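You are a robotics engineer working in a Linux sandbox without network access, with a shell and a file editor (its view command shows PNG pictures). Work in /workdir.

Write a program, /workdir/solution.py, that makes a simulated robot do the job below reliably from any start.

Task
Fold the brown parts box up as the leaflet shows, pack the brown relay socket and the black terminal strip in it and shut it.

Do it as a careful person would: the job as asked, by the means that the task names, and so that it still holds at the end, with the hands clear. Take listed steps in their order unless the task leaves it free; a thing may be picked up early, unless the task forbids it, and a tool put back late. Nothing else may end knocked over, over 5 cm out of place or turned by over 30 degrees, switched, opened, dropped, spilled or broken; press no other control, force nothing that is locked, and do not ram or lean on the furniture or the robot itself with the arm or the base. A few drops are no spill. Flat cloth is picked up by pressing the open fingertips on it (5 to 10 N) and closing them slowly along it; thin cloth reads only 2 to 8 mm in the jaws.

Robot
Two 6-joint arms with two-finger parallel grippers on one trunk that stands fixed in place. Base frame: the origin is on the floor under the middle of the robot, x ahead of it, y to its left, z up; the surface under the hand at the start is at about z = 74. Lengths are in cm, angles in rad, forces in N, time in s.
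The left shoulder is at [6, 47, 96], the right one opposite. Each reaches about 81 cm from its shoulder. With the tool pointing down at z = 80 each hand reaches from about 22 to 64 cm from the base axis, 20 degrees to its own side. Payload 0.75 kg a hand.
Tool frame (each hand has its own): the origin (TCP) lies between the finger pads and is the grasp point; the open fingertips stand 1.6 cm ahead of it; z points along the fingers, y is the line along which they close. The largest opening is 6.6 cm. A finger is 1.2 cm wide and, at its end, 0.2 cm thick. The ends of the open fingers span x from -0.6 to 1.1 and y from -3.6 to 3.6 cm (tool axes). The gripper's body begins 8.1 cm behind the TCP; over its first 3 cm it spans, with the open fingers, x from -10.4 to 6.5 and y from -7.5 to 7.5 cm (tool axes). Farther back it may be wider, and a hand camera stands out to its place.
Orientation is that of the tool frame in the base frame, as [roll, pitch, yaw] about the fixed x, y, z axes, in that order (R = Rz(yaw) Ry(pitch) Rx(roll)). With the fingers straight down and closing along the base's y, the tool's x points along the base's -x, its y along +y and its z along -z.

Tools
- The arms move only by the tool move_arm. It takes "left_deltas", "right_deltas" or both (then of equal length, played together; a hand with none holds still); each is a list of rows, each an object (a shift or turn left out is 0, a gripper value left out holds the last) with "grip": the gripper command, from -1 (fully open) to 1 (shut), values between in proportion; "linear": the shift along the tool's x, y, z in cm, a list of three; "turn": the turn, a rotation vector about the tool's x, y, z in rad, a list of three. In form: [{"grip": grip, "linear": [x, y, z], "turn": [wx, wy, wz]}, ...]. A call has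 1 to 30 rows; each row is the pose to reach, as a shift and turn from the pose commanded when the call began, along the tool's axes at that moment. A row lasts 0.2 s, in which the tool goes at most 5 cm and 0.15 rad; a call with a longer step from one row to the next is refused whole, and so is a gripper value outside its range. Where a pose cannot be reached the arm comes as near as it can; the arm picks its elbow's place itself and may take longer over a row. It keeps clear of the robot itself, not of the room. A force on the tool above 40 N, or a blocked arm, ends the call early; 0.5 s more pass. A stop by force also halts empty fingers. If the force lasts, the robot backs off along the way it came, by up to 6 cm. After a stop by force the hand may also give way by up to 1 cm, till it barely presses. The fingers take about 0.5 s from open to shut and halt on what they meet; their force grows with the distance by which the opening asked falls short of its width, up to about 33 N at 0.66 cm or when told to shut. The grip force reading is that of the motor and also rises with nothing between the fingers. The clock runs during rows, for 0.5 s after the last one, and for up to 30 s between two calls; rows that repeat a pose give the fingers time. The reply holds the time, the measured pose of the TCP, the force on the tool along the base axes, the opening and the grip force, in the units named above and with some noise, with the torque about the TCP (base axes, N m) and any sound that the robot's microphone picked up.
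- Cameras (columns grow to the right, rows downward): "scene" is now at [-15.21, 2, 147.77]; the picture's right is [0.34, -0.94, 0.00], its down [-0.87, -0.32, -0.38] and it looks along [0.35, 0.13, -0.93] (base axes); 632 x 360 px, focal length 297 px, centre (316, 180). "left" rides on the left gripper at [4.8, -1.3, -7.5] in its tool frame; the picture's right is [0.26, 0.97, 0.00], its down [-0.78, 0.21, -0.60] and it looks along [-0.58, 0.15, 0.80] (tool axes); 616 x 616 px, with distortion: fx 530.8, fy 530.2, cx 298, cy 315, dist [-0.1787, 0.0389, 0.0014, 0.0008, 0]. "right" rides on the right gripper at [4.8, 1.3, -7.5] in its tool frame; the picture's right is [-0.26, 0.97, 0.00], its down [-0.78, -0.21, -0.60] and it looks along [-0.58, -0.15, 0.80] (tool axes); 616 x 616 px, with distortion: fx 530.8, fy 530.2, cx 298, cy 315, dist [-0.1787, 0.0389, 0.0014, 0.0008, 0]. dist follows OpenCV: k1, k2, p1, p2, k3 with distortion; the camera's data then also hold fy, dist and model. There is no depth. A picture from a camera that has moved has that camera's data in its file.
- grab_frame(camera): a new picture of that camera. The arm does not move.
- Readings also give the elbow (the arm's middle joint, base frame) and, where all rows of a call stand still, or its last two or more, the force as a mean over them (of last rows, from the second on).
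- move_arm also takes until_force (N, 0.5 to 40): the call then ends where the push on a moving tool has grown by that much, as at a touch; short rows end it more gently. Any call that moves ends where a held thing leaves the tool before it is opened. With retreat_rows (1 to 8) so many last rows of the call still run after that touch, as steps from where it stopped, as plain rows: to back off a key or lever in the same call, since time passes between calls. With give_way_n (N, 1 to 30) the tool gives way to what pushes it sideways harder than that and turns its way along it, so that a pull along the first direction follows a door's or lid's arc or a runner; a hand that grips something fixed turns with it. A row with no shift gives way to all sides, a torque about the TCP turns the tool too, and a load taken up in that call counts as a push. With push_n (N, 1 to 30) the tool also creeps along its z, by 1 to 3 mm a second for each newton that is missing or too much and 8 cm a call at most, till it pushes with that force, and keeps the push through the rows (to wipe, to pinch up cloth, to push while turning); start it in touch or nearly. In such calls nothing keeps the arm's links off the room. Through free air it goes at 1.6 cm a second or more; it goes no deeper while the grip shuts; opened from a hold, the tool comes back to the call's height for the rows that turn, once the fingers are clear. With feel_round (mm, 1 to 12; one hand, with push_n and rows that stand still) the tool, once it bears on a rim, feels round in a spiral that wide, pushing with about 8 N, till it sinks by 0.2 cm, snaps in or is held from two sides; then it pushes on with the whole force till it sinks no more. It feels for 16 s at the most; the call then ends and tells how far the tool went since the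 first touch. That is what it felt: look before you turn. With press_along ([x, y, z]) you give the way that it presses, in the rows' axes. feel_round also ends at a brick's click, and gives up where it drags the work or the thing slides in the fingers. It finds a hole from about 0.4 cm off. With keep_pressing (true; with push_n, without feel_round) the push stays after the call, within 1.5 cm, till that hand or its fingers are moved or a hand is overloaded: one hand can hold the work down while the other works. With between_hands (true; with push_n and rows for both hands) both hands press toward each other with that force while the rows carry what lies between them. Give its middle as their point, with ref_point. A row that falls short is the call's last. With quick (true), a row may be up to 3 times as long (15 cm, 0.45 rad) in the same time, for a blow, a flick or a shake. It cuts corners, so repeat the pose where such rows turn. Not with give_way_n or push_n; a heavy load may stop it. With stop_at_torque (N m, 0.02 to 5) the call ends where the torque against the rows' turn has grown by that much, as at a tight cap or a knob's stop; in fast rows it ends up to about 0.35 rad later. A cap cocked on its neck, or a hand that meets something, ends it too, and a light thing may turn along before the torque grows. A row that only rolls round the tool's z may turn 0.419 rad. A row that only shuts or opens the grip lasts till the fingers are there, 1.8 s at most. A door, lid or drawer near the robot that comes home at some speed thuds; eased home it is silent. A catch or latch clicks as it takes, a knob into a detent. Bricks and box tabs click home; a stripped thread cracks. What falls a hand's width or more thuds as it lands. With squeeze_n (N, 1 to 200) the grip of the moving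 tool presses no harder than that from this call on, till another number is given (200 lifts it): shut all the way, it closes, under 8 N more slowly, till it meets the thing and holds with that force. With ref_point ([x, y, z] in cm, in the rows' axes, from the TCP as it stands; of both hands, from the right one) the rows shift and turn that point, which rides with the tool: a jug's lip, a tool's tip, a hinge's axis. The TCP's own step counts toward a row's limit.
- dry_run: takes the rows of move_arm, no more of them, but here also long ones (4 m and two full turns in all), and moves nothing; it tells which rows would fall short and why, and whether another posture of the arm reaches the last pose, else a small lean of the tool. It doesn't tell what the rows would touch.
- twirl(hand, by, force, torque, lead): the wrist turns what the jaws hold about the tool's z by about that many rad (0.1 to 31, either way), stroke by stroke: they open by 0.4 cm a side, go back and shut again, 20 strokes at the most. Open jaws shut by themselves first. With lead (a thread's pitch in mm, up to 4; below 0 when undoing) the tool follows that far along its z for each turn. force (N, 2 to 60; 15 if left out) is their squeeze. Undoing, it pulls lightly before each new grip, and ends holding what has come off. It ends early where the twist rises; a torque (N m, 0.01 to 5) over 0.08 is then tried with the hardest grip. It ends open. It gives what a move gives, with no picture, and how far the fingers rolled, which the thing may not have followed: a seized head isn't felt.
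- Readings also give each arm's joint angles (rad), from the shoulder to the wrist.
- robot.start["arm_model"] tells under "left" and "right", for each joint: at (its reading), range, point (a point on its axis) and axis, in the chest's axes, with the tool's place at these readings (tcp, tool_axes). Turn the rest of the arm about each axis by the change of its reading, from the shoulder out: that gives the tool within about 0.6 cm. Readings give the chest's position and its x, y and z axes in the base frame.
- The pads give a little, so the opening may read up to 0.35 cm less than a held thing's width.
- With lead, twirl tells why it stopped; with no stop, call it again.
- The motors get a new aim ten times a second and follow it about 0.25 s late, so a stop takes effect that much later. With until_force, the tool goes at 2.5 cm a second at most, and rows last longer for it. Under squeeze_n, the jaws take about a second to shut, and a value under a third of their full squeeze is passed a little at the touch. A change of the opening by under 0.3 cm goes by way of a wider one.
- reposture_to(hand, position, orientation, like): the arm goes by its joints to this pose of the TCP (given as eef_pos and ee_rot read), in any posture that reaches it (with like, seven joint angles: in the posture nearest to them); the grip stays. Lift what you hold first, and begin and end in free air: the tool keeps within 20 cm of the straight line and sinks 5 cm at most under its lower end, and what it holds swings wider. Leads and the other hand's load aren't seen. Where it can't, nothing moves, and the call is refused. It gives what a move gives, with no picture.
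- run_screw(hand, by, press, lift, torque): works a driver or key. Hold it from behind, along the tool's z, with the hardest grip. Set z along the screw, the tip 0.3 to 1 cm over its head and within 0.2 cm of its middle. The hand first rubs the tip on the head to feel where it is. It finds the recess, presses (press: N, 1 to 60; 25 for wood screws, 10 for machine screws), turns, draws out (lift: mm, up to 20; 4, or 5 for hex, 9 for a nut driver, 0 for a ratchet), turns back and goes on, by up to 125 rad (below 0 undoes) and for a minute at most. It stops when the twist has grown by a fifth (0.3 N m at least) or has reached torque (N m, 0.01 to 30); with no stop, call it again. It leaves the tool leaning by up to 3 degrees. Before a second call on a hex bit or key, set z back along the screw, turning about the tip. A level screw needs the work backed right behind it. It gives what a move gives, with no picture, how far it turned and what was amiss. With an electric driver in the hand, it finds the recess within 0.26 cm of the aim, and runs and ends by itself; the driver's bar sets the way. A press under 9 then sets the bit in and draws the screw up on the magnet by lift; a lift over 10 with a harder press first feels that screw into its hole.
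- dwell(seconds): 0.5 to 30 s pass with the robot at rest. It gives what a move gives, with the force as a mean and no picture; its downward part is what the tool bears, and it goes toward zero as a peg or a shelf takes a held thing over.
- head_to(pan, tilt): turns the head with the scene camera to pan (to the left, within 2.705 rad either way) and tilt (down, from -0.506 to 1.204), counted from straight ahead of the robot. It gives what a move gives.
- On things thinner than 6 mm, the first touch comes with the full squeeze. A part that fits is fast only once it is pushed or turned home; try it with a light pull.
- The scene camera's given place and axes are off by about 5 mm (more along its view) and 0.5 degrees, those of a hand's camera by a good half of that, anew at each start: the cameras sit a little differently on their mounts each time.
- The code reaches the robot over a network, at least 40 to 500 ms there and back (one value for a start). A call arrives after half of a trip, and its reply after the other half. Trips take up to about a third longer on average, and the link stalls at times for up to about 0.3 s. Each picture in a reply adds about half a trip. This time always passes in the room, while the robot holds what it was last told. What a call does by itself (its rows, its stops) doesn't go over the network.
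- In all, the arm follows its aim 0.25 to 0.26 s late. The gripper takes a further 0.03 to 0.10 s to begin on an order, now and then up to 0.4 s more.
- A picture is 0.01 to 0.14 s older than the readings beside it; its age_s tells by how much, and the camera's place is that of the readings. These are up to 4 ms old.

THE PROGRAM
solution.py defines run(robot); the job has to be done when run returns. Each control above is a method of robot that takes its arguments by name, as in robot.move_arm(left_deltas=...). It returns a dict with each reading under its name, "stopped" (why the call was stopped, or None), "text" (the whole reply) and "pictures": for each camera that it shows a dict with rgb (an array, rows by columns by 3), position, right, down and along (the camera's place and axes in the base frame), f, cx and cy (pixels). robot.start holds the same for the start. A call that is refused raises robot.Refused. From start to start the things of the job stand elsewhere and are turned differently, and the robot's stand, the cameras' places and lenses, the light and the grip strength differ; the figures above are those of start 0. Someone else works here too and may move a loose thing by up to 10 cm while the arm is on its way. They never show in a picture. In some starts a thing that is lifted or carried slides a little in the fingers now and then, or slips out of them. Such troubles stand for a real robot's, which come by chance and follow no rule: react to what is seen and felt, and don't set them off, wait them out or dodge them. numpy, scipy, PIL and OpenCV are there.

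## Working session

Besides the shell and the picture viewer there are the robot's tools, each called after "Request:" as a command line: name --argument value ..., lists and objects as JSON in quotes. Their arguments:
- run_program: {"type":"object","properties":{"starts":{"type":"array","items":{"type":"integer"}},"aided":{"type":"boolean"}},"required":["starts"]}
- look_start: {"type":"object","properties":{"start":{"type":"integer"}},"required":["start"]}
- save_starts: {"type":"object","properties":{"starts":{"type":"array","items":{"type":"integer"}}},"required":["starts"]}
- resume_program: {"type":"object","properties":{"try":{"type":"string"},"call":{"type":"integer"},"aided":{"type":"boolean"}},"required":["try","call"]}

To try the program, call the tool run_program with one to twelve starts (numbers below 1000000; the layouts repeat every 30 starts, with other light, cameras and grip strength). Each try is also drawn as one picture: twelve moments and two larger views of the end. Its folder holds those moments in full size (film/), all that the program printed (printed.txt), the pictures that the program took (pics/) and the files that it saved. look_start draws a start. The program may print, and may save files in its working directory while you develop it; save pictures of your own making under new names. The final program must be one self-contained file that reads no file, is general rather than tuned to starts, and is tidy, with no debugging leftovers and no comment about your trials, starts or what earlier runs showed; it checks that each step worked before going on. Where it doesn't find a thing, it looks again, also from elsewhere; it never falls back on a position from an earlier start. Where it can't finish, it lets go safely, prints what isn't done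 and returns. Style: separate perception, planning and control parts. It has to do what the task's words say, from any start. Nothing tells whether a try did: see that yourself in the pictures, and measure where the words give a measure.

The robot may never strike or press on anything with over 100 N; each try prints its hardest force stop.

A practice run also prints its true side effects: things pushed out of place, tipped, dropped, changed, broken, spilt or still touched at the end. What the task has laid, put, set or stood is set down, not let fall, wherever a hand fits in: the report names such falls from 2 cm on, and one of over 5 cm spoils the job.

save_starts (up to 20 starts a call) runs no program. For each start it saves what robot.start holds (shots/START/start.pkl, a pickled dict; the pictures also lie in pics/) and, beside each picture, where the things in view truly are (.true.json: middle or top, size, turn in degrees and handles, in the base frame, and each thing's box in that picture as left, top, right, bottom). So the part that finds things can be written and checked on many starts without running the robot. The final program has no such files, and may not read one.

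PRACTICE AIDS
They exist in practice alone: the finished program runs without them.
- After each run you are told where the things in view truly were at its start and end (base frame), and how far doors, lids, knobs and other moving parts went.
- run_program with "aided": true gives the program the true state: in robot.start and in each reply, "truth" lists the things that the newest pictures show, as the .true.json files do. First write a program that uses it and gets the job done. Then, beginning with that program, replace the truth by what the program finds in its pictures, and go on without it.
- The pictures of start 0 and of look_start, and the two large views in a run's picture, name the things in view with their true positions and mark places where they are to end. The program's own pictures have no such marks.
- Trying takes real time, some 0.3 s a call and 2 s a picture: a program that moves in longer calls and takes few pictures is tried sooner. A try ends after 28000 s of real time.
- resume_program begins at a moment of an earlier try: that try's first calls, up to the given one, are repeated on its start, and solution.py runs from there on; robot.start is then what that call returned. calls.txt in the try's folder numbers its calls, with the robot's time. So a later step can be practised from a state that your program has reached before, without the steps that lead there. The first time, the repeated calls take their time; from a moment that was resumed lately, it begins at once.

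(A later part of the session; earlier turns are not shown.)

```bash
cd /workdir; ls; wc -l src/*.py; ls runs | tail -5
```

```text
dev
old
pics
runs
shots
solution.py
src
start0
tmp
  285 src/a_base.py
  415 src/b_perception.py
  378 src/c_planning.py
  184 src/d_control.py
  551 src/e_job.py
 1813 total
056_start23
056_start25
056_start26
056_start27
056_start28
```

```bash
cd /workdir; cat src/e_job.py
```

```text
# ======================================================================
# The job: each step acts, looks whether it worked, and is tried again if not
# ======================================================================

def around(box, name, width, step):
    return {name: (box.folds[name] - width, box.folds[name] + width, step)}


class Job:
    def __init__(self, robot):
        self.body, self.eyes = Body(robot), Eyes()
        self.left, self.right = self.body.left, self.body.right
        self.box = self.places = None
        self.calibrated = self.locked = False
        self.doubts, self.packed = [], []      # creases that the present step changes; places of the parts in the box

    def steps(self):
        """(what it is, the action, the test that it is done, tries) in the leaflet's order."""
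        def folded(name, least):
            return lambda: self.box.folds[name] >= least

        steps = [('finding the blank', self.survey, lambda: self.places, 3),
                 ('lining the blank up', self.calibrate, lambda: self.calibrated, 4)]
        for side in (FAR, NEAR):
            steps += [('raising a side', partial(self.raise_side, side), folded(('side', side), 86), 6)]
        for side in (NEAR, FAR):
            steps += [('turning the ears in', partial(self.turn_ears, side), partial(self.ears_in, side), 4)]
        steps += [('raising the front wall', self.raise_front, folded('front', 22), 4),
                  ('rolling the inner wall over', self.roll_inner, lambda: self.locked, 4),
                  ('raising the back wall', self.raise_back, lambda: self.box.folds['back'] + self.box.folds['lid'] > 45, 4)]
        for side in (NEAR, FAR):
            steps += [('folding a wing', partial(self.fold_wing, side), folded(('wing', side), 81), 4)]
        steps += [('folding the flap', self.fold_flap, folded('flap', 40), 4)]
        for count in (1, 2):
            steps += [('packing a part', self.pack, lambda count=count: len(self.packed) >= count, 6)]
        return steps + [('shutting the lid', self.shut, self.is_shut, 3)]

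    def work(self, what, act, done, tries):
        for attempt in range(tries):
            try:
                act(attempt)
            except Trouble as trouble:
                print(f'{what}: {trouble}')
                self.withdraw()
                self.review()
            if done():
                return
        raise Trouble(what)

    # ------------------------------------------------------------------ looking

    def look(self, camera):
        picture = self.body.robot.grab_frame(camera=camera)['pictures'][camera]
        if camera == 'scene':
            return self.eyes.view(camera, picture)
        arm = getattr(self.body, camera)
        return self.eyes.view(camera, picture, arm.nominal, arm.measured_joints(), arm.read('finger_gap'))

    def observe(self, *doubts, hand=None):
        views = [self.look('scene')] + ([self.look(hand.name)] if hand else [])
        box = track(self.box, views, doubts)
        if box is None:
            raise Trouble('the box does not look as it should')
        self.box = box

    def confirm(self, *doubts, hand=None):
        """Look once more with the hands in place, before they touch."""
        before = self.box
        self.observe(*doubts, hand=hand)
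        if np.linalg.norm(self.box.origin - before.origin) > 1.6 or abs(wrap(self.box.heading - before.heading)) > 6:
            raise Trouble('the box has been moved')

    def expect(self, folds):
        self.box = self.box.folded(folds)

    def review(self):
        """After a trouble: look at all the creases that the present step may have changed."""
        if self.box:
            try:
                self.observe(*self.doubts)
            except Trouble as trouble:
                print(trouble)

    def survey(self, attempt):
        self.body.robot.head_to(pan=(0, 0.3, -0.3)[attempt], tilt=0.9)
        self.body.travel(REST['left'], REST['right'])
        view = self.look('scene')
        box = track(locate(Box(40, -10, 0), view, 40, np.arange(-180, 180, 4)), [view], [])
        if box is None:
            raise Trouble('it is not in sight')
        self.box, self.places = box, Places(Surroundings(view, box))

    def calibrate(self, attempt):
        self.bring(*self.places.side[FAR], tolerance=1.5)
        self.body.travel(REST['left'], REST['right'])
        self.observe()
        before, views = self.box, []
        for arm in (self.right, self.left):
            for way in survey_ways(before, arm.name):
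                if feasible(arm.kin, way):
                    arm.travel(way)
                    views.append(self.look(arm.name))
            arm.travel(REST[arm.name])
        views.append(self.look('scene'))
        if agreement(before, views[-1:])[0] < 0.88:
            raise Trouble('the blank has been moved')
        self.box = self.eyes.calibrate(before, views)
        if agreement(self.box, views[:-1])[0] < 0.85:
            raise Trouble('the cameras do not agree')
        for arm in (self.left, self.right):
            arm.calibrate(self.eyes.errors[arm.name][6:])
        self.places, self.calibrated = Places(Surroundings(views[-1], self.box)), True

    # ------------------------------------------------------------------ holding and moving the box

    def withdraw(self):
        """Let go and take both hands clear."""
        for arm in (self.right, self.left):
            try:
                loose = arm.way.but(gap=min(OPEN, arm.read('finger_gap') + 1.2), force=NONE)
                arm.go(loose, squeeze_n=200)
                if loose.tip()[2] < TABLE + 24:
                    self.back_off(arm)
                arm.travel(REST[arm.name])
            except Trouble as trouble:
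                print(trouble)

    def back_off(self, arm):
        out = drawn_back(arm.way, 6)
        high = out.but(max(0, TABLE + 14 - out.tip()[2]) * UP + 0.15 * (arm.kin.shoulder - out.pos) * (1, 1, 0))
        arm.go(*next((ways for ways in ([out, high], [out]) if arm.solve(interpolate(arm.way, ways, 3.5))), [arm.way.but(7 * UP)]))

    def hold(self, arm, way, force):
        arm.travel(way.but(8 * UP), way.but(0.8 * UP))
        arm.settle(0.3)
        arm.press(way, force)

    def is_at(self, goal, tolerance):
        return np.linalg.norm(self.box.origin - goal.origin) < tolerance and abs(wrap(self.box.heading - goal.heading)) < 3 * tolerance

    def bring(self, x, y, tolerance=1.0):
        """Put the box in a place, by whichever hold its state allows."""
        goal = self.box.placed(x, y, SQUARE)
        for _ in range(3):
            if self.is_at(goal, tolerance):
                return
            if self.locked:
                self.carry(self.left, wall_grips, goal)
            elif self.box.folds['side', FAR] > 60:
                self.carry(self.right, side_grips, goal)
            else:
                self.drag(goal, tolerance)
            self.observe()
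        if not self.is_at(goal, 1.5 * tolerance):
            raise Trouble('the box did not come to its place')

    def drag(self, goal, tolerance):
        goal, ways = drag_ways({'left': self.left.kin, 'right': self.right.kin}, self.box, goal)
        ways = dict(zip((self.left, self.right), ways))
        self.body.travel(*[way.but(7 * UP) for way in ways.values()])
        self.confirm()
        for arm, way in ways.items():
            arm.go(way.but(2 * UP))
            arm.press(way.but(0.8 * UP), 9)
        for _ in range(4):
            count = 2 + math.ceil(max(np.linalg.norm(goal.origin - self.box.origin) / 1.3, abs(wrap(goal.heading - self.box.heading)) / 3))
            self.body.play({arm: drag_path(arm.way, self.box, goal, count) for arm in ways})
            self.box = self.box.placed(goal.x, goal.y, goal.heading)
            self.observe()
            if self.is_at(goal, 0.6 * tolerance) or not self.is_at(goal, 4):
                break
        self.body.both(*[[arm.way.but(0.6 * UP, force=NONE), arm.way.but(9 * UP, force=NONE)] for arm in ways])

    def take(self, arm, grips, goal):
        """Pinch the box and slide it to the goal; the hand stays shut on it."""
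        start = grips(arm.kin, self.box, goal)[0]
        arm.travel(start.but(7 * UP))
        self.confirm()
        start, end = grips(arm.kin, self.box, goal)
        arm.go(start.but(7 * UP), start)
        arm.settle(0.25)
        arm.go(start.but(gap=0))
        arm.go(end.but(gap=0), step=2)
        arm.settle(0.2)
        self.box = self.box.placed(goal.x, goal.y, goal.heading)

    def let_go(self, arm):
        arm.go(arm.way.but(gap=3), arm.way.but(7 * UP, 3))

    def carry(self, arm, grips, goal):
        self.clear(self.left if arm is self.right else self.right)
        self.take(arm, grips, goal)
        self.let_go(arm)

    def clear(self, arm):
        """Take a hand off the box and out of the other's way."""
        if arm.way.force.any():
            arm.lift()
        if np.linalg.norm(arm.way.pos - self.box.origin) < 27:
            way = bearing(self.box, 26, 0, self.box.U, 25, OPEN).but(13 * UP) if arm is self.left else REST['right']
            arm.travel(way if feasible(arm.kin, way) else REST[arm.name])

    # ------------------------------------------------------------------ sides and ears

    def raise_side(self, side, attempt):
        name = ('side', side)
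        ears = [{('ear', side, end): (-76, 20, 3)} for end in (FRONT, BACK)]
        self.doubts = [{name: (0, 104, 2)}, *ears]
        self.bring(*self.places.side[side])
        self.clear(self.left)
        if self.box.folds[name] < 8:
            self.prise(side, (2.5, 3.2, 1.8, 3.7, 1.2, 2.8)[attempt])
        self.right.travel(SidePlan(self.box, side).at(6.7, 6.5))
        self.confirm({name: (0, 104, 2)}, hand=self.right)
        if self.box.folds[name] < 6:
            raise Trouble('it has sprung flat again')
        self.fold_over(side, 8 + 6 * (self.box.folds[name] > 60))
        self.expect({name: 92, ('ear', side, FRONT): -35, ('ear', side, BACK): -35})
        self.observe({name: (0, 104, 2)}, *ears, hand=self.right)

    def prise(self, side, tilt):
        arm = self.right
        arm.travel(SidePlan(self.box, side).straddle(tilt).but(6 * UP))
        self.confirm(hand=arm)
        plan = SidePlan(self.box, side)
        down = plan.straddle(tilt)
        arm.go(down.but(0.8 * UP))
        arm.settle()
        arm.press(down.but(0.1 * UP), 15)
        arm.go(arm.way.but(gap=4.88), squeeze_n=12)
        way, pivot = arm.way, arm.measured().tip(-plan.out)
        for angles in ((0, 0.4, 0.8, 1.2, 1.6, 2, 2.5, 3, 3.7, 4.5, 6, 8, 11), np.linspace(15, 36, 6)):
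            if arm.read('finger_gap') > 5.05:
                arm.go(*plan.prise(way, pivot, angles), step=1)
        caught = arm.read('finger_gap') > 5.05
        arm.go(arm.way.but(0.4 * UP, force=NONE), arm.way.but(0.4 * UP, OPEN, NONE), squeeze_n=200, rest=1)
        arm.go(arm.way.but(3 * UP))
        self.expect({('side', side): 15 * caught})

    def fold_over(self, side, seconds):
        plan, arm = SidePlan(self.box, side), self.right
        self.hold(self.left, plan.hold(self.left.kin), 20)
        self.left.go(self.left.way.but(force=self.left.way.force + 3 * plan.out))
        arm.go(plan.at(6.7, 5), plan.at(6.5, 0.45), step=1.5)
        arm.settle(0.2)
        arm.go(*plan.rise(), step=1)
        arm.settle(0.2)
        for force in range(13, 21):
            angle = plan.angle(arm.measured())
            if angle > 153:
                break
            arm.go(plan.further(min(158, angle + 5), force), rest=5)
        self.body.wait(seconds)
        arm.go(*plan.leave())

    def ear_in(self, side, end):
        return self.box.folds['ear', side, end] >= (80 if end == FRONT else 72)

    def ears_in(self, side):
        return self.ear_in(side, FRONT) and self.ear_in(side, BACK)

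    def turn_ears(self, side, attempt):
        arm = self.right
        self.doubts = [{('ear', side, end): (-76, 112, 3)} for end in (FRONT, BACK)]
        self.bring(*self.places.side[side])
        if self.left.way.force.any():
            self.left.lift()
        self.hold(self.left, bearing(self.box, 18.2, 0, self.box.U, 37, OPEN), 15)
        for end in (BACK, FRONT):
            if not self.ear_in(side, end):
                plan = EarPlan(self.box, side, end)
                arm.travel(plan.at(plan.begin, 3).but(7 * UP))
                self.confirm(around(self.box, plan.name, 15, 3))
                plan = EarPlan(self.box, side, end)
                arm.go(plan.at(plan.begin, 3).but(7 * UP), plan.at(plan.begin, 3))
                arm.settle(0.25)
                arm.go(*plan.swing())
                self.body.wait((6 if end == FRONT else 2) + 5 * attempt)
                arm.go(*plan.leave())
                self.expect({plan.name: 88})
        arm.travel(overhead(self.box))
        self.observe(around(self.box, ('side', side), 8, 2), *self.doubts, hand=arm)

    # ------------------------------------------------------------------ the double front wall

    def raise_front(self, attempt):
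        left, right = self.left, self.right
        self.doubts = [{'front': (0, 80, 3)}]
        self.clear(left)
        self.take(right, side_grips, self.box.placed(*self.places.front, SQUARE))
        self.observe()
        plan, grip = FrontPlan(self.box), right.way
        outside = plan.under(3.6, 12.8)
        left.travel(outside.but(8 * UP), outside)
        left.settle(0.2)
        right.go(plan.tilted(grip), step=1)
        right.settle(0.2)
        left.go(plan.under(4.5, 10.2), plan.under(7), step=1)
        right.go(grip, step=1)
        left.go(*map(plan.under, range(12, 83, 7)), step=2)
        self.body.wait(2)
        left.go(*map(plan.under, (70, 60, 50)), drawn_back(plan.under(45), 6))
        self.expect({'front': 42})
        self.clear(left)
        self.observe(*self.doubts)
        if self.box.folds['front'] >= 22:
            goal = self.box.placed(*self.places.roll, SQUARE)
            right.go(grip.but(goal.origin - self.box.origin), step=2)
            right.settle(0.2)
            self.box = self.box.placed(goal.x, goal.y, self.box.heading)
        self.let_go(right)
        self.observe(*self.doubts)

    def roll_inner(self, attempt):
        left = self.left
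        self.doubts = [{'front': (20, 95, 5), 'top': (0, 90, 10)}, {'inner': (0, 90, 6)}]
        self.bring(*self.places.roll, tolerance=1.3)
        self.hold(self.right, bearing(self.box, -4.5, 0, self.box.U, -28, 0.8), 12)
        left.travel(FrontPlan(self.box).approach().but(5 * UP + 2 * self.box.U))
        self.confirm(around(self.box, 'front', 12, 3), hand=left)
        plan = FrontPlan(self.box)
        left.go(plan.approach())
        left.settle(0.2)
        left.go(*plan.raise_wall(), step=0.8)
        left.go(*plan.roll(), step=0.6)
        self.close_wall(plan)
        self.expect({'front': 90, 'top': 90, 'inner': 90})
        left.go(left.way.but(gap=2.5), left.way.but(7 * UP, 2.5))
        for w in (1, 5, -3):
            top = plan.flat_on_top(w)
            left.go(top.but(2.5 * UP), top.but(0.6 * UP))
            left.settle()
            left.press(top, 18)
            self.body.wait(5)
            left.lift(3)
            if self.body.clicks >= 2:
                break
        left.go(wall_grips(left.kin, self.box, self.box)[0].but(8 * UP))
        self.observe({'front': (40, 95, 5)}, hand=left)
        if self.box.folds['front'] < 84 or not self.body.clicks:
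            raise Trouble('the tabs have not gone home')
        self.locked = True
        self.expect({name: 90 for name in self.box.folds if name in ('front', 'top', 'inner') or name[0] in ('side', 'ear')})

    def close_wall(self, plan):
        """Pinch the inner wall shut against the front wall, rocking its tabs past the base."""
        left = self.left
        left.go(plan.pinch(2.8, 0.9, 0, -3 * UP), step=0.4, rest=2)
        z = left.measured().tip()[2] - TABLE
        left.go(plan.pinch(2.3, z + 0.1), plan.pinch(1.5, z + 0.3, 2), step=1)
        left.go(left.way.but(gap=0), rest=3)
        for up, lean in ((0.7, 5), (0.5, -2), (0.7, 5), (0.5, -2)):
            if left.read('finger_gap') > 1.0:
                left.go(plan.pinch(1.1, z + up, lean).but(gap=0), rest=3)
        left.go(plan.pinch(0.9, z, -2, -10 * UP).but(gap=0), rest=3)
        closed = left.read('finger_gap') < 1.3
        left.go(plan.pinch(1.2, 1.0), plan.pinch(1.8, 1.0).but(0.3 * self.box.U), rest=1)
        if not closed:
            raise Trouble('the inner wall has jammed')

    # ------------------------------------------------------------------ back wall, wings and flap

    def hold_wall(self):
        if not self.left.way.force.any():
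            self.left.travel(ledge(self.box, 7, 12))
            self.confirm()
            self.left.go(ledge(self.box, 7, 8), ledge(self.box, 6.6, 6.6))
            self.left.settle(0.25)
            self.left.press(ledge(self.box, 6.6, 5.9), 14)

    def lid_doubts(self):
        return [around(self.box, 'back', 16, 4) | around(self.box, 'lid', 12, 4), around(self.box, 'flap', 24, 3)]

    def raise_back(self, attempt):
        left, right = self.left, self.right
        self.doubts = [{'back': (0, 70, 5), 'lid': (0, 50, 5)}]
        self.clear(right)
        if left.way.force.any():
            left.lift()
        self.take(left, wall_grips, self.box.placed(*self.places.lid, SQUARE))
        self.observe()
        plan, grip = LidPlan(self.box), left.way
        outside = plan.under(3, OPEN).but(-6 * self.box.U)
        right.travel(outside.but(10 * UP), outside)
        left.go(plan.tilted(grip))
        right.go(plan.under(3, OPEN), step=1.5)
        left.go(grip)
        self.let_go(left)
        self.hold_wall()
        plan = LidPlan(self.box)
        right.go(*plan.raise_back(), step=2.5)
        self.body.wait(6)
        right.go(*plan.leave_back())
        self.expect({'back': 45, 'lid': 30})
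        self.observe(*self.doubts)

    def swing(self, at, begin, top, gap, seconds, end):
        """Pinch a panel at one angle, swing it to another, hold it there and let it come back."""
        arm = self.right
        arm.travel(drawn_back(at(begin, 4), 6), at(begin, 4))
        arm.settle(0.25)
        arm.go(at(begin, gap))
        arm.go(*[at(a, gap) for a in np.linspace(begin, top, math.ceil((top - begin) / 6.5) + 1)[1:]])
        self.body.wait(seconds)
        back = [at(a, 1.4) for a in np.linspace(top - 17, end + 8, 6)]
        arm.go(at(top - 10, 0.8), *back, at(end, 2.5), drawn_back(at(end, 2.5), 6))

    def fold_wing(self, side, attempt):
        name = ('wing', side)
        self.doubts = [*self.lid_doubts(), {name: (-10, 110, 3)}]
        self.bring(*self.places.lid, tolerance=1.5)
        self.hold_wall()
        self.swing(partial(LidPlan(self.box).wing, side), self.box.folds[name], 157, 0, 25, 91)
        self.expect({name: 91})
        self.observe(*self.doubts)

    def fold_flap(self, attempt):
        self.doubts = [self.lid_doubts()[0], {'flap': (-30, 100, 3)}]
        self.bring(*self.places.lid, tolerance=1.5)
        self.hold_wall()
        self.swing(LidPlan(self.box).flap, self.box.folds['flap'], 108, 0.33, 2 + 4 * attempt, 66)
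        self.expect({'flap': 54, 'back': 56 - self.box.folds['lid']})
        self.observe(*self.doubts)

    # ------------------------------------------------------------------ packing and shutting

    def loose_parts(self, camera, centre, half, scale):
        """The parts that a camera sees outside the box, those on the board first; notes those inside."""
        parts = find_parts(self.look(camera), centre, half, scale)
        inside = [(part.foot - self.box.origin) @ self.box.rot for part in parts if self.box.holds(part.foot)]
        self.packed = max(inside, self.packed, key=len)
        parts = [part for part in parts
                 if np.linalg.norm((part.foot - self.left.kin.shoulder)[:2]) < 76 and not self.box.holds(part.foot)]
        return sorted(parts, key=lambda part: (-part.foot[2], np.linalg.norm(part.foot - self.box.origin)))

    def search(self):
        """What the left hand's camera finds on a round over the table."""
        for spot in search_spots(self.box):
            ways = viewpoints_over(self.left.kin, spot)
            if ways and len(self.packed) < 2:
                self.left.travel(ways[-1])
                yield from self.loose_parts('left', spot, 14, 8)

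    def examine(self, part):
        """The part as the left hand's camera shows it from close by, or None if it is none."""
        for way in viewpoints_over(self.left.kin, part.foot)[:3]:
            self.left.travel(way)
            for seen in find_parts(self.look('left'), part.foot, 11, 12):
                if 3.9 < seen.size[0] < 6 and 1.5 < seen.size[1] < 5.4 and np.linalg.norm(seen.foot - part.foot) < 3:
                    return seen
        return None

    def withdraw_gently(self):
        if self.left.way.force.any():
            self.left.lift()
        self.body.travel(REST['left'], REST['right'])

    def pack(self, attempt):
        left = self.left
        self.doubts = self.lid_doubts()
        self.bring(*self.places.lid, tolerance=1.5)
        self.withdraw_gently()
        self.observe()
        parts = self.loose_parts('scene', (45, 10), 42, 4)
        part = len(self.packed) < 2 and next(filter(None, map(self.examine, chain(parts, self.search()))), None)
        if len(self.packed) >= 2:
            return
        if not part:
            raise Trouble('no part is in sight')
        w = -3.4 if self.packed and self.packed[0][1] > 0 else 3.4
        plan = PackPlan(left.kin, self.box, part, [p for p in parts if np.linalg.norm(p.foot - part.foot) > 3], w)
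        left.travel(plan.grip.but(6 * UP), plan.grip.but(2.5 * UP))
        left.settle()
        if not is_there(self.look('left'), part):
            raise Trouble('the part has been moved')
        left.go(plan.grip, step=1.5)
        if left.lag() > left.BLOCKED:
            raise Trouble('a finger has landed on the part')
        left.settle()
        left.go(left.way.but(gap=0), squeeze_n=25, rest=2)
        width = left.read('finger_gap')
        if not 1.3 < width < 5.8:
            left.go(plan.grip, squeeze_n=200)
            raise Trouble('the part is not in the jaws')
        low, over = plan.carry()
        for ways in ([left.way.but(2.8 * UP)], [low], over):
            left.go(*ways, step=2.5)
            if left.read('finger_gap') < width - 1.2:
                raise Trouble('the part has slipped out')
        left.go(plan.drop.but(0.8 * UP), step=1.5)
        left.settle(0.25)
        left.go(plan.drop.but(force=-2 * UP), step=0.4, rest=1)
        loose = left.way.but(gap=min(OPEN, width + 1.0), force=NONE)
        left.go(loose, rest=2, squeeze_n=200)
        left.go(drawn_back(loose, 3), drawn_back(loose, 3).but(8 * UP))
        self.packed.append(np.array([0, w, 0]))

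    def is_shut(self):
        return self.box.folds['back'] > 80 and self.box.folds['back'] + self.box.folds['lid'] > 170

    def shut(self, attempt):
        left, right = self.left, self.right
        self.doubts = [{'back': (10, 95, 5), 'lid': (15, 100, 5)}, {'flap': (-10, 110, 4)}]
        self.observe(*self.lid_doubts())
        self.bring(*self.places.lid, tolerance=1.5)
        self.hold_wall()
        right.travel(*ShutPlan(self.box).ease_side(3 + attempt))
        right.travel(REST['right'])
        self.confirm()
        plan, flap = ShutPlan(self.box), self.box.folds['flap']
        right.travel(*plan.approach())
        right.go(*plan.raise_back(), step=1)
        right.go(*plan.lower_lid(), step=0.5)
        if right.lag() > right.BLOCKED:
            raise Trouble('the wings do not go in')
        right.settle()
        self.expect({'back': 90, 'lid': 61})
        self.observe(*self.lid_doubts())
        plan, U = ShutPlan(self.box), self.box.U
        left.go(left.way.but(0.5 * UP, force=NONE), left.way.but(1.5 * UP + 4.5 * U, force=NONE), plan.horn(61, flap, push=0).but(1.5 * U))
        self.body.both([plan.horn(61, a, push=np.interp(a, (flap, flap + 25), (0, 3))) for a in np.linspace(flap, 103, 8)],
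                       [plan.cradle(61, force, min(3, force)) for force in np.linspace(2, 4.5, 8)], step=1.5)
        self.body.both([plan.horn(65, 105, 6.2), plan.horn(70, 105, 6.2), plan.horn(70, 104, 6.2)],
                       [plan.cradle(66, 6, 3), plan.cradle(72, 7, 3), plan.cradle(77, 7, 3)], step=0.3)
        right.settle()
        self.body.both([left.way.but(1.5 * U + 0.5 * UP, force=NONE), ledge(self.box, 11, 9, 0)], [plan.cradle(78, 5)], step=1.5)
        right.go(plan.cradle(83, 6), plan.cradle(90, 7), step=0.5, rest=2)
        self.expect({'lid': 90, 'flap': 90})
        top = ledge(self.box, 4.5, 5.9, 0)
        left.go(top.but(4 * UP), top.but(UP))
        left.press(top, 10)
        self.body.wait(15)
        right.go(drawn_back(right.way, 6))
        self.withdraw_gently()
        self.body.wait(4)
        self.observe(*self.doubts)


def run(robot):
    job = Job(robot)
    steps = job.steps()
    for index, step in enumerate(steps):
        try:
            job.work(*step)
        except Trouble:
            job.withdraw()
            print('Not done:', ', '.join(dict.fromkeys(what for what, *_ in steps[index:])))
            return
    print('The box is folded, packed and shut.')
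```

```bash
cd /workdir; cat src/c_planning.py
```

```text
# ======================================================================
# Planning: the hands' waypoints for each step, from where the box and the parts are
# ======================================================================

SQUARE = 90.0          # the heading at which the box is worked on: front wall to the left
PLATFORM = 17.5        # the robot's own platform overhangs the table up to this x
REST = {'left': Way([26, 45, 100], upright([-1, 0, 0]), OPEN), 'right': Way([26, -47, 100], upright([-1, 0, 0]), OPEN)}
DRAG_SPOTS = {'left': [(u, w) for u in (16.5, 10.4) for w in (0, 4, -4)] + [(16.5, -7), (10.4, -7), (10.4, -11.5)],
              'right': [(u, w) for u in (-16, -10.4, -4) for w in (0, -5, 5)] + [(-10.4, -11.5)]}


class Places:
    """Where the box is put for each step: within both arms' reach, on the table and clear of the board."""

    def __init__(self, around):
        y = min(-19.0, around.room(19, 52) - 21.5)
        self.side = {FAR: (34.5, y), NEAR: (max(40.3, min(around.edge, 26) + 16.5), y)}
        self.front = (32.0, min(y, around.room(27, 37) - 25))
        y = min(-10.0, around.room(19, 50) - 12)
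        self.roll, self.lid = (31.0, y), (35.5, y)


def bearing(box, u, w, x_axis, lean, gap):
    """The fingertips on the flat card at (u, w), the hand leaning toward its own x."""
    return tip_at(box.at(u, w, CARD + 0.3 * abs(sin(lean))), leaned(upright(x_axis), x_axis, lean), gap)


def astride(box, panel, u, w, along, flip, gap):
    """The jaws on both sides of a panel, with the tips at (u, w) and pointing along it."""
    rot, shift = box.frames()[panel]
    z, y = rot @ unit([along[0], along[1], 0]), flip * rot[:, 2]
    return tip_at(rot @ np.array([u, w, 0]) + shift, np.column_stack([np.cross(y, z), y, z]), gap)


def lengthwise(box, lean):
    """The hand closing along the box's length, its body leaning toward the front."""
    return leaned(upright(box.W), box.U, lean)


def drawn_back(way, by):
    return way.but(-by * way.rot[:, 2], force=NONE)


def feasible(kin, way):
    """Within reach with some to spare, and with the gripper's body clear of the robot's platform."""
    body = np.array([(x, y, -8.0) for x, y in ((6.5, 0), (-11, 0), (0, 7.5), (0, -7.5))]) @ way.rot.T + way.pos
    if np.any((body[:, 0] < PLATFORM + 2) & (body[:, 2] < 87)) or np.linalg.norm(way.pos - 20 * way.rot[:, 2] - kin.shoulder) > 59:
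        return False
    q = kin.posture(way.pos, way.rot)
    return q is not None and q[1] < kin.limits[1, 1] - 0.03


def first_feasible(kin, options):
    """The first option (a list of waypoints) that the arm can follow."""
    for ways in options:
        if all(feasible(kin, way) for way in ways):
            return ways
    raise Trouble('it is out of reach')


def viewpoint(hand, target, distance, rot):
    """The waypoint at which the hand's camera looks at a target."""
    side = 1 if hand == 'right' else -1
    camera, sight = np.array([4.8, 1.3 * side, -7.5]), np.array([-0.58, -0.15 * side, 0.8])
    return Way(target - rot @ (camera + distance * sight), rot, OPEN)


def survey_ways(box, hand):
    """Viewpoints around the flat blank in postures varied enough to tell the joints' offsets apart."""
    U, W = box.U, box.W
    views = {'right': [(-14, 3, 28, -W - 0.4 * U, -U, 10), (-2, -9, 20, -U, -U, 0), (-4, 4, 24, -U, -U, 18), (0, 0, 36, -U, -U, 0),
                       (-20, -5, 24, W, U, 10), (-22, -6, 26, W, -U, 45), (-24, 2, 24, U, -U, 30), (0, 0, 33, U, -U, 30)],
             'left': [(12, 2, 22, -W, U, 20), (2, 0, 30, U, U, 22), (12, 7, 19, U, U, 0), (8, 0, 33, U, U, 0),
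                      (14, -5, 22, W, U, 18), (8, -4, 27, W, U, 45), (12, 0, 30, W - U, U, 25)]}[hand]
    return [viewpoint(hand, box.at(u, w, 0), distance, leaned(upright(x), toward, lean))
            for u, w, distance, x, toward, lean in views]


def overhead(box):
    return viewpoint('right', box.at(1, 0, 3), 31, leaned(upright(box.U), -box.U, 33))


def drag_ways(kins, box, goal):
    """A place as near to the goal as both hands can drag the flat blank, and where their fingertips start."""
    def options(hand, stop):
        for lean in (0, 20, 33):
            for u, w in DRAG_SPOTS[hand]:
                toward = unit((kins[hand].shoulder - box.at(u, w, 0)) * (1, 1, 0))
                yield [bearing(b, u, w, toward, lean, 1.0) for b in (box, stop)]

    for share in (1, 0.7, 0.4):
        stop = box.toward(goal, share)
        with suppress(Trouble):
            return stop, [first_feasible(kins[hand], options(hand, stop))[0] for hand in ('left', 'right')]
    raise Trouble('it is out of reach')


def drag_path(way, box, goal, count):
    """The rows of a hand that presses on the blank and takes it from its place to the goal."""
    spot = (way.tip() - box.origin) @ box.rot
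    tips = [box.toward(goal, share).at(*spot) for share in np.linspace(0, 1, count + 1)]
    pull = 0.45 * abs(way.force[2]) * min(1.0, np.linalg.norm(tips[-1] - tips[0]) / 0.5)
    rows = [way.but(b - tips[0], force=way.force + pull * unit(b - a + 1e-9)) for a, b in zip(tips, tips[1:])]
    return [way.but(force=rows[0].force)] + rows + [rows[-1], rows[-1].but(force=way.force)]


def side_grips(kin, box, goal):
    """The right hand astride the raised far side: at the box's place and at the goal."""
    def grip(b, lean):
        return astride(b.folded({('side', FAR): 93}), ('side', FAR), -2, -12.4, (sin(lean), cos(lean)), 1, 3)

    return first_feasible(kin, ([grip(box, lean), grip(goal, lean)] for lean in (0, 18, 32)))


def wall_grips(kin, box, goal):
    """The left hand astride the finished front wall: at the box's place and at the goal."""
    def grip(b, w, lean):
        return tip_at(b.at(7.33, w, 2.5), leaned(upright(b.W), b.W, lean), 3)

    return first_feasible(kin, ([grip(box, w, lean), grip(goal, w, lean)] for w, lean in ((1.5, 15), (3, 25), (3, 35))))


def ledge(box, u, z, w=3):
    """The backs of the left hand's shut fingers toward the top of the front wall."""
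    return tip_at(box.at(u, w, z), lengthwise(box, 56), 0)


class SidePlan:
    """A side is first prised off the table, then pushed up and far enough over to stay upright."""

    U = -4.0

    def __init__(self, box, side):
        self.box, self.side, self.out = box, side, side * box.W
        self.crease = box.at(self.U, 9.15 * side, 0)
        self.rot = leaned(leaned(upright(-box.U), -box.U, 30), self.out, 4)

    def straddle(self, tilt):
        """One fingertip on the table just outside the edge, the other on the card at the crease."""
        return tip_at(self.crease + 5.93 * self.out, leaned(upright(-self.box.U), self.out, tilt), OPEN, self.out)

    def prise(self, way, pivot, angles):
        return [way.but(force=-19 * UP).turned(pivot, turn(np.cross(self.out, UP), a)) for a in angles]

    def hold(self, kin):
        box = self.box
        return first_feasible(kin, ([bearing(box, u, -0.5 - 1.5 * self.side, turn(UP, 15) @ box.U, lean, 4.5)]
                                    for u, lean in ((5.5, 40), (6.5, 44), (9, 44), (11, 44))))[0]

    def at(self, r, z, force=NONE):
        return tip_at(self.crease + r * self.out + z * UP, self.rot, OPEN, self.out, force)

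    def across(self, angle):
        return -sin(angle) * self.out + cos(angle) * UP

    def under_edge(self, angle):
        return self.at(5.55 * cos(angle), max(0, 5.55 * sin(angle) - 1.1), 3 * self.across(angle) - 2 * self.out)

    def on_face(self, angle):
        return self.at(4.6 * cos(angle) + 0.15 * sin(angle), 4.6 * sin(angle) + 0.15 - 0.15 * cos(angle), 3 * self.across(angle))

    def rise(self):
        return [self.at(5.4, 0.4), *map(self.under_edge, range(20, 80, 8)), *map(self.on_face, range(85, 136, 10))]

    def angle(self, way):
        """The side's angle, by the place of the fingertip that pushes it."""
        tip = way.tip(self.out) - self.crease
        return math.degrees(math.atan2(tip[2] - 0.15, tip @ self.out)) + 2

    def further(self, angle, force):
        return self.on_face(angle).but(force=-force * (cos(28) * UP + sin(28) * self.out))

    def leave(self):
        return [self.on_face(a).but(force=NONE) for a in range(140, 89, -15)] + [self.at(3, 5), self.at(3.5, 8)]


class EarPlan:
    """An ear is pinched lightly, swung far past square and brought back to it."""

    LEAST, TOP = -22, 157      # the range through which the wrist rolls along

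    def __init__(self, box, side, end):
        self.box, self.side, self.end, self.name = box, side, end, ('ear', side, end)
        self.begin = box.folds[self.name]

    def at(self, angle, gap, inward=0.0):
        side, end = self.side, self.end
        lean = 24 if (side, end) == (NEAR, FRONT) else 0
        place, roll = (astride(self.box.folded({('side', side): 91, self.name: a}), self.name, 11.6 * end, 12.7 * side,
                               (end * sin(lean), -side * cos(lean)), -end, gap) for a in (angle, max(angle, self.LEAST)))
        return tip_at(place.tip() - inward * side * self.box.W, roll.rot, gap)

    def swing(self):
        begin = max(self.begin, self.LEAST)
        angles = np.linspace(begin, self.TOP, math.ceil((self.TOP - begin) / 7) + 1)
        return [self.at(a, 0.33, np.interp(a, (60, 110), (0.2, 0.6)) * (a > begin)) for a in angles]

    def leave(self):
        last = self.at(90, 1.6).but(0.65 * self.end * self.box.U)
        return [self.at(self.TOP - 10, 1.0, 0.6), *[self.at(a, 1.6, 0.4) for a in np.linspace(self.TOP - 17, 100, 6)],
                last, last, last.but(gap=3), last.but(6 * UP, 3)]


class FrontPlan:
    """The front wall is raised by its free end; then the inner wall is rolled over the ears and pressed home."""

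    W = 1.0

    def __init__(self, box):
        self.box = box

    def tilted(self, way):
        """A grip on the far side, after rolling the box about its near crease so that its front edge lifts."""
        return way.turned(self.box.at(0, 8.5, 0), turn(self.box.U, -13))

    def under(self, angle, r=9.7):
        box = self.box.folded({'front': angle, 'top': 0, 'inner': 0})
        lean, gap = np.interp(angle, (40, 80), (45, 31)), np.interp(angle, (20, 45), (OPEN, 3.0))
        return tip_at(box.point('front', 7.65 + r, 0, -0.15), lengthwise(box, lean), gap, box.U)

    def push(self, front, top, inner, r, lean, gap=None):
        """The inner fingertip on the inner wall; the outer one backs the front wall unless gap is given."""
        box = self.box
        tip = box.folded({'front': front, 'top': top, 'inner': inner}).point('inner', 13.8 + r, self.W, -CARD / 2)
        if gap is None:
            gap = min(6.5, (7.9 - (tip - box.origin) @ box.U) / cos(lean))
        return tip_at(tip, lengthwise(box, lean), gap, -box.U)

    def approach(self):
        folds = self.box.folds
        return self.push(folds['front'], folds['top'], folds['inner'], 4.0, 30, 6.5).but(2.2 * self.box.U)

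    def raise_wall(self):
        folds = self.box.folds
        path = [(60, 2, 1, 4.0, 30), (75, 3, 2, 3.5, 30), (86, 6, 4, 2.7, 30), (89, 20, 8, 2.4, 30), (89, 35, 12, 2.5, 31),
                (89, 48, 16, 2.9, 32)]
        return [self.push(a, max(t, min(folds['top'], 48)), max(i, min(folds['inner'], 16)), r, lean, 6.5)
                for a, t, i, r, lean in path if a > min(folds['front'], 80)] + [self.push(88, 55, 20, 3.3, 32, 6)]

    def roll(self):
        return [self.push(90, *pose) for pose in ((60, 22, 3.5, 32), (75, 28, 3.8, 25), (85, 35, 4, 17), (90, 45, 4.2, 9),
                                                  (90, 55, 4.4, 3), (90, 65, 4.5, 0))]

    def pinch(self, gap, z, lean=0, force=NONE):
        """The jaws astride the double wall, the outer fingertip on the front wall at height z."""
        return tip_at(self.box.at(7.85, self.W, z), lengthwise(self.box, lean), gap, self.box.U, force)

    def flat_on_top(self, w):
        return tip_at(self.box.at(5.3, w, 6.5), lengthwise(self.box, 80), OPEN, -UP)


class LidPlan:
    """The back wall and the lid are raised by the flap; then the wings and the flap are swung in."""

    def __init__(self, box):
        self.box = box

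    def tilted(self, way):
        """A grip on the front wall, after tipping the box forward so that the flap lifts."""
        return way.turned(self.box.at(7.8, 0, 0), turn(self.box.W, 8))

    def under(self, back, gap):
        box = self.box.folded({'back': back, 'lid': 0, 'flap': 0})
        return tip_at(box.point('flap', -29.3, -2.5, -0.15), lengthwise(box, -58), gap, -UP)

    def on_flap(self, gap, **folds):
        return astride(self.box.folded({'lid': 0, 'flap': 0} | folds), 'flap', -29.3, -2.5, (1, 0), 1, gap)

    def over(self, lid, lean, gap):
        box = self.box.folded({'back': 91, 'lid': lid, 'flap': 0})
        return tip_at(box.point('flap', -29.3, -2.5, -0.2), lengthwise(box, lean), gap, -box.U)

    def raise_back(self):
        return ([self.under(a, np.interp(a, (8, 32), (OPEN, 1.2))) for a in range(8, 33, 6)]
                + [self.on_flap(1.2, back=a) for a in range(38, 91, 7)]
                + [self.over(*pose) for pose in ((12, 0, 1.5), (24, 0, 2.2), (36, 0, 2.8), (48, -4, 3.3), (58, -8, 3.6))])

    def leave_back(self):
        last = self.on_flap(5, back=45, lid=30)
        return [self.over(40, -4, 3.3), self.on_flap(4, back=65, lid=32), last, drawn_back(last, 6)]

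    def wing(self, side, angle, gap):
        name = ('wing', side)
        return astride(self.box.folded({name: angle}), name, -24.0, 12.1 * side, (cos(28), -side * sin(28)), -side, gap)

    def flap(self, angle, gap):
        """On the flap; the lid sinks as it is swung, to keep the hand within reach."""
        folds = self.box.folds
        back = np.interp(angle, (folds['flap'] + 20, max(90, folds['flap'] + 40)), (folds['back'], 55 - folds['lid']))
        return self.on_flap(gap, back=back, lid=folds['lid'], flap=angle)


class ShutPlan:
    """The right hand raises the back wall and lowers the lid while the left one steers the flap in."""

    def __init__(self, box):
        self.box = box

    def ease_side(self, force):
        """From inside, the fingertips bend the far side outward so that its wing will pass."""
        box = self.box
        inside = tip_at(box.at(3, -6.3, 4.2), lengthwise(box, -8), 0)
        push = inside.but(-2 * box.W, force=-force * box.W)
        return [inside.but(18 * UP), inside, inside.but(-1.2 * box.W), *[push] * 4, inside, inside.but(18 * UP)]

    def behind(self, back, lid, lean, gap, r=4.5):
        tip = self.box.folded({'back': back, 'lid': lid}).point('lid', -13.2 - r, 0, -0.2)
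        return tip_at(tip, lengthwise(self.box, -lean), gap, self.box.U)

    def approach(self):
        start = self.behind(self.box.folds['back'], self.box.folds['lid'], 74, 0.5, 4.8)
        return [start.but(-14 * self.box.U + 12 * UP), start.but(-12 * self.box.U + UP), start.but(-1.5 * self.box.U), start]

    def cradle(self, lid, down=0, forward=0):
        """One fingertip on the lid and one on the back wall, which keeps that wall upright."""
        r = np.interp(lid, (35, 75), (4.6, 5.7))
        apart = np.array([1.7 + r * cos(lid) + 0.2 * sin(lid), r * sin(lid) + 0.2 - 0.2 * cos(lid)])
        way = self.behind(90, lid, 90 - math.degrees(math.atan2(apart[1], apart[0])), np.linalg.norm(apart), r)
        return way.but(force=-down * UP + forward * self.box.U)

    def raise_back(self):
        back, lid = self.box.folds['back'], self.box.folds['lid']
        return [self.behind(a, lid, lean, gap) for a, lean, gap in ((45, 74, 1.5), (58, 72, 3), (70, 72, 4.5), (85, 70, 5.9))
                if a > min(back, 80)] + [self.cradle(lid + 3, 1, 2)]

    def lower_lid(self):
        path = ((38, 1, 2), (44, 1, 2), (50, 2, 2), (56, 2, 2), (61, 2, 1))
        return [self.cradle(*pose) for pose in path if pose[0] > min(self.box.folds['lid'] + 3, 60)]

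    def horn(self, lid, flap, z=None, push=3):
        """The left hand's shut fingers against the flap's edge, like a shoehorn."""
        box = self.box
        edge = box.folded({'back': 90, 'lid': lid, 'flap': flap}).point('flap', -32.15, 0, -0.15)
        tip = np.r_[edge[:2], edge[2] - 1.8 if z is None else TABLE + z]
        return tip_at(tip, lengthwise(box, 25), 0).but(0.2 * box.U, force=-push * box.U)


class PackPlan:
    """A part is taken across two sides that have room beside them and set down at w in the box."""

    def __init__(self, kin, box, part, others, w):
        def crowding(grip):
            tips = [grip.tip(side * grip.rot[:, 1]) for side in (1, -1)]
            return max([0] + [5 - np.linalg.norm((tip - other.foot)[:2]) for tip in tips for other in others])

        options = []
        for lean, off in ((22, 70), (30, 70), (37, 60), (18, 115)):
            for quarter in (0, 2, 1, 3):
                toward = turn(UP, part.heading + 90 * quarter)[:, 0]
                if toward @ unit((kin.shoulder - part.foot) * (1, 1, 0)) > cos(off):
                    gap = min(OPEN, part.size[1 - quarter % 2] + 2.4)
                    grip = tip_at(part.foot + 0.55 * UP, leaned(upright(toward), toward, lean), gap)
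                    height = CARD + 0.6 + 2.7 * sin(abs(lean - 26))
                    options += [[grip.but(6 * UP), grip, tip_at(box.at(u, w, height), leaned(upright(box.U), box.U, 26), 0)]
                                for u in (0.3, 1.0)]
        _, self.grip, self.drop = first_feasible(kin, sorted(options, key=lambda ways: round(crowding(ways[1]))))
        self.box = box

    def carry(self):
        """Waypoints that keep low, and rise only to pass the front wall."""
        low = self.drop.but(15 * self.box.U + 4.2 * UP)
        return low, [self.drop.but(12 * self.box.U + 6.6 * UP), self.drop.but(2.5 * self.box.U + 6.6 * UP), self.drop.but(3 * UP)]


def viewpoints_over(kin, spot):
    """Viewpoints for the left camera that show a spot clear of the fingers, steepest first."""
    ways = []
    for swing, lean, distance in ((0, -20, 22), (40, -20, 22), (0, -8, 24), (40, -8, 24), (0, 5, 26), (130, -25, 26), (-130, -25, 26)):
        x_axis = turn(UP, swing) @ unit((kin.shoulder - spot) * (1, 1, 0))
        ways.append(viewpoint('left', spot - 2.5 * x_axis, distance, leaned(upright(x_axis), x_axis, lean)))
    return [way for way in ways if way.tip()[2] > TABLE + 8 and feasible(kin, way)]


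def search_spots(box):
    """A round for the left camera: over the box and the table beside it."""
    return [box.at(u, w, 1) for u, w in ((0, 0), (18, 0), (20, -13), (33, -13), (33, 0), (46, 0), (46, -13))]
```

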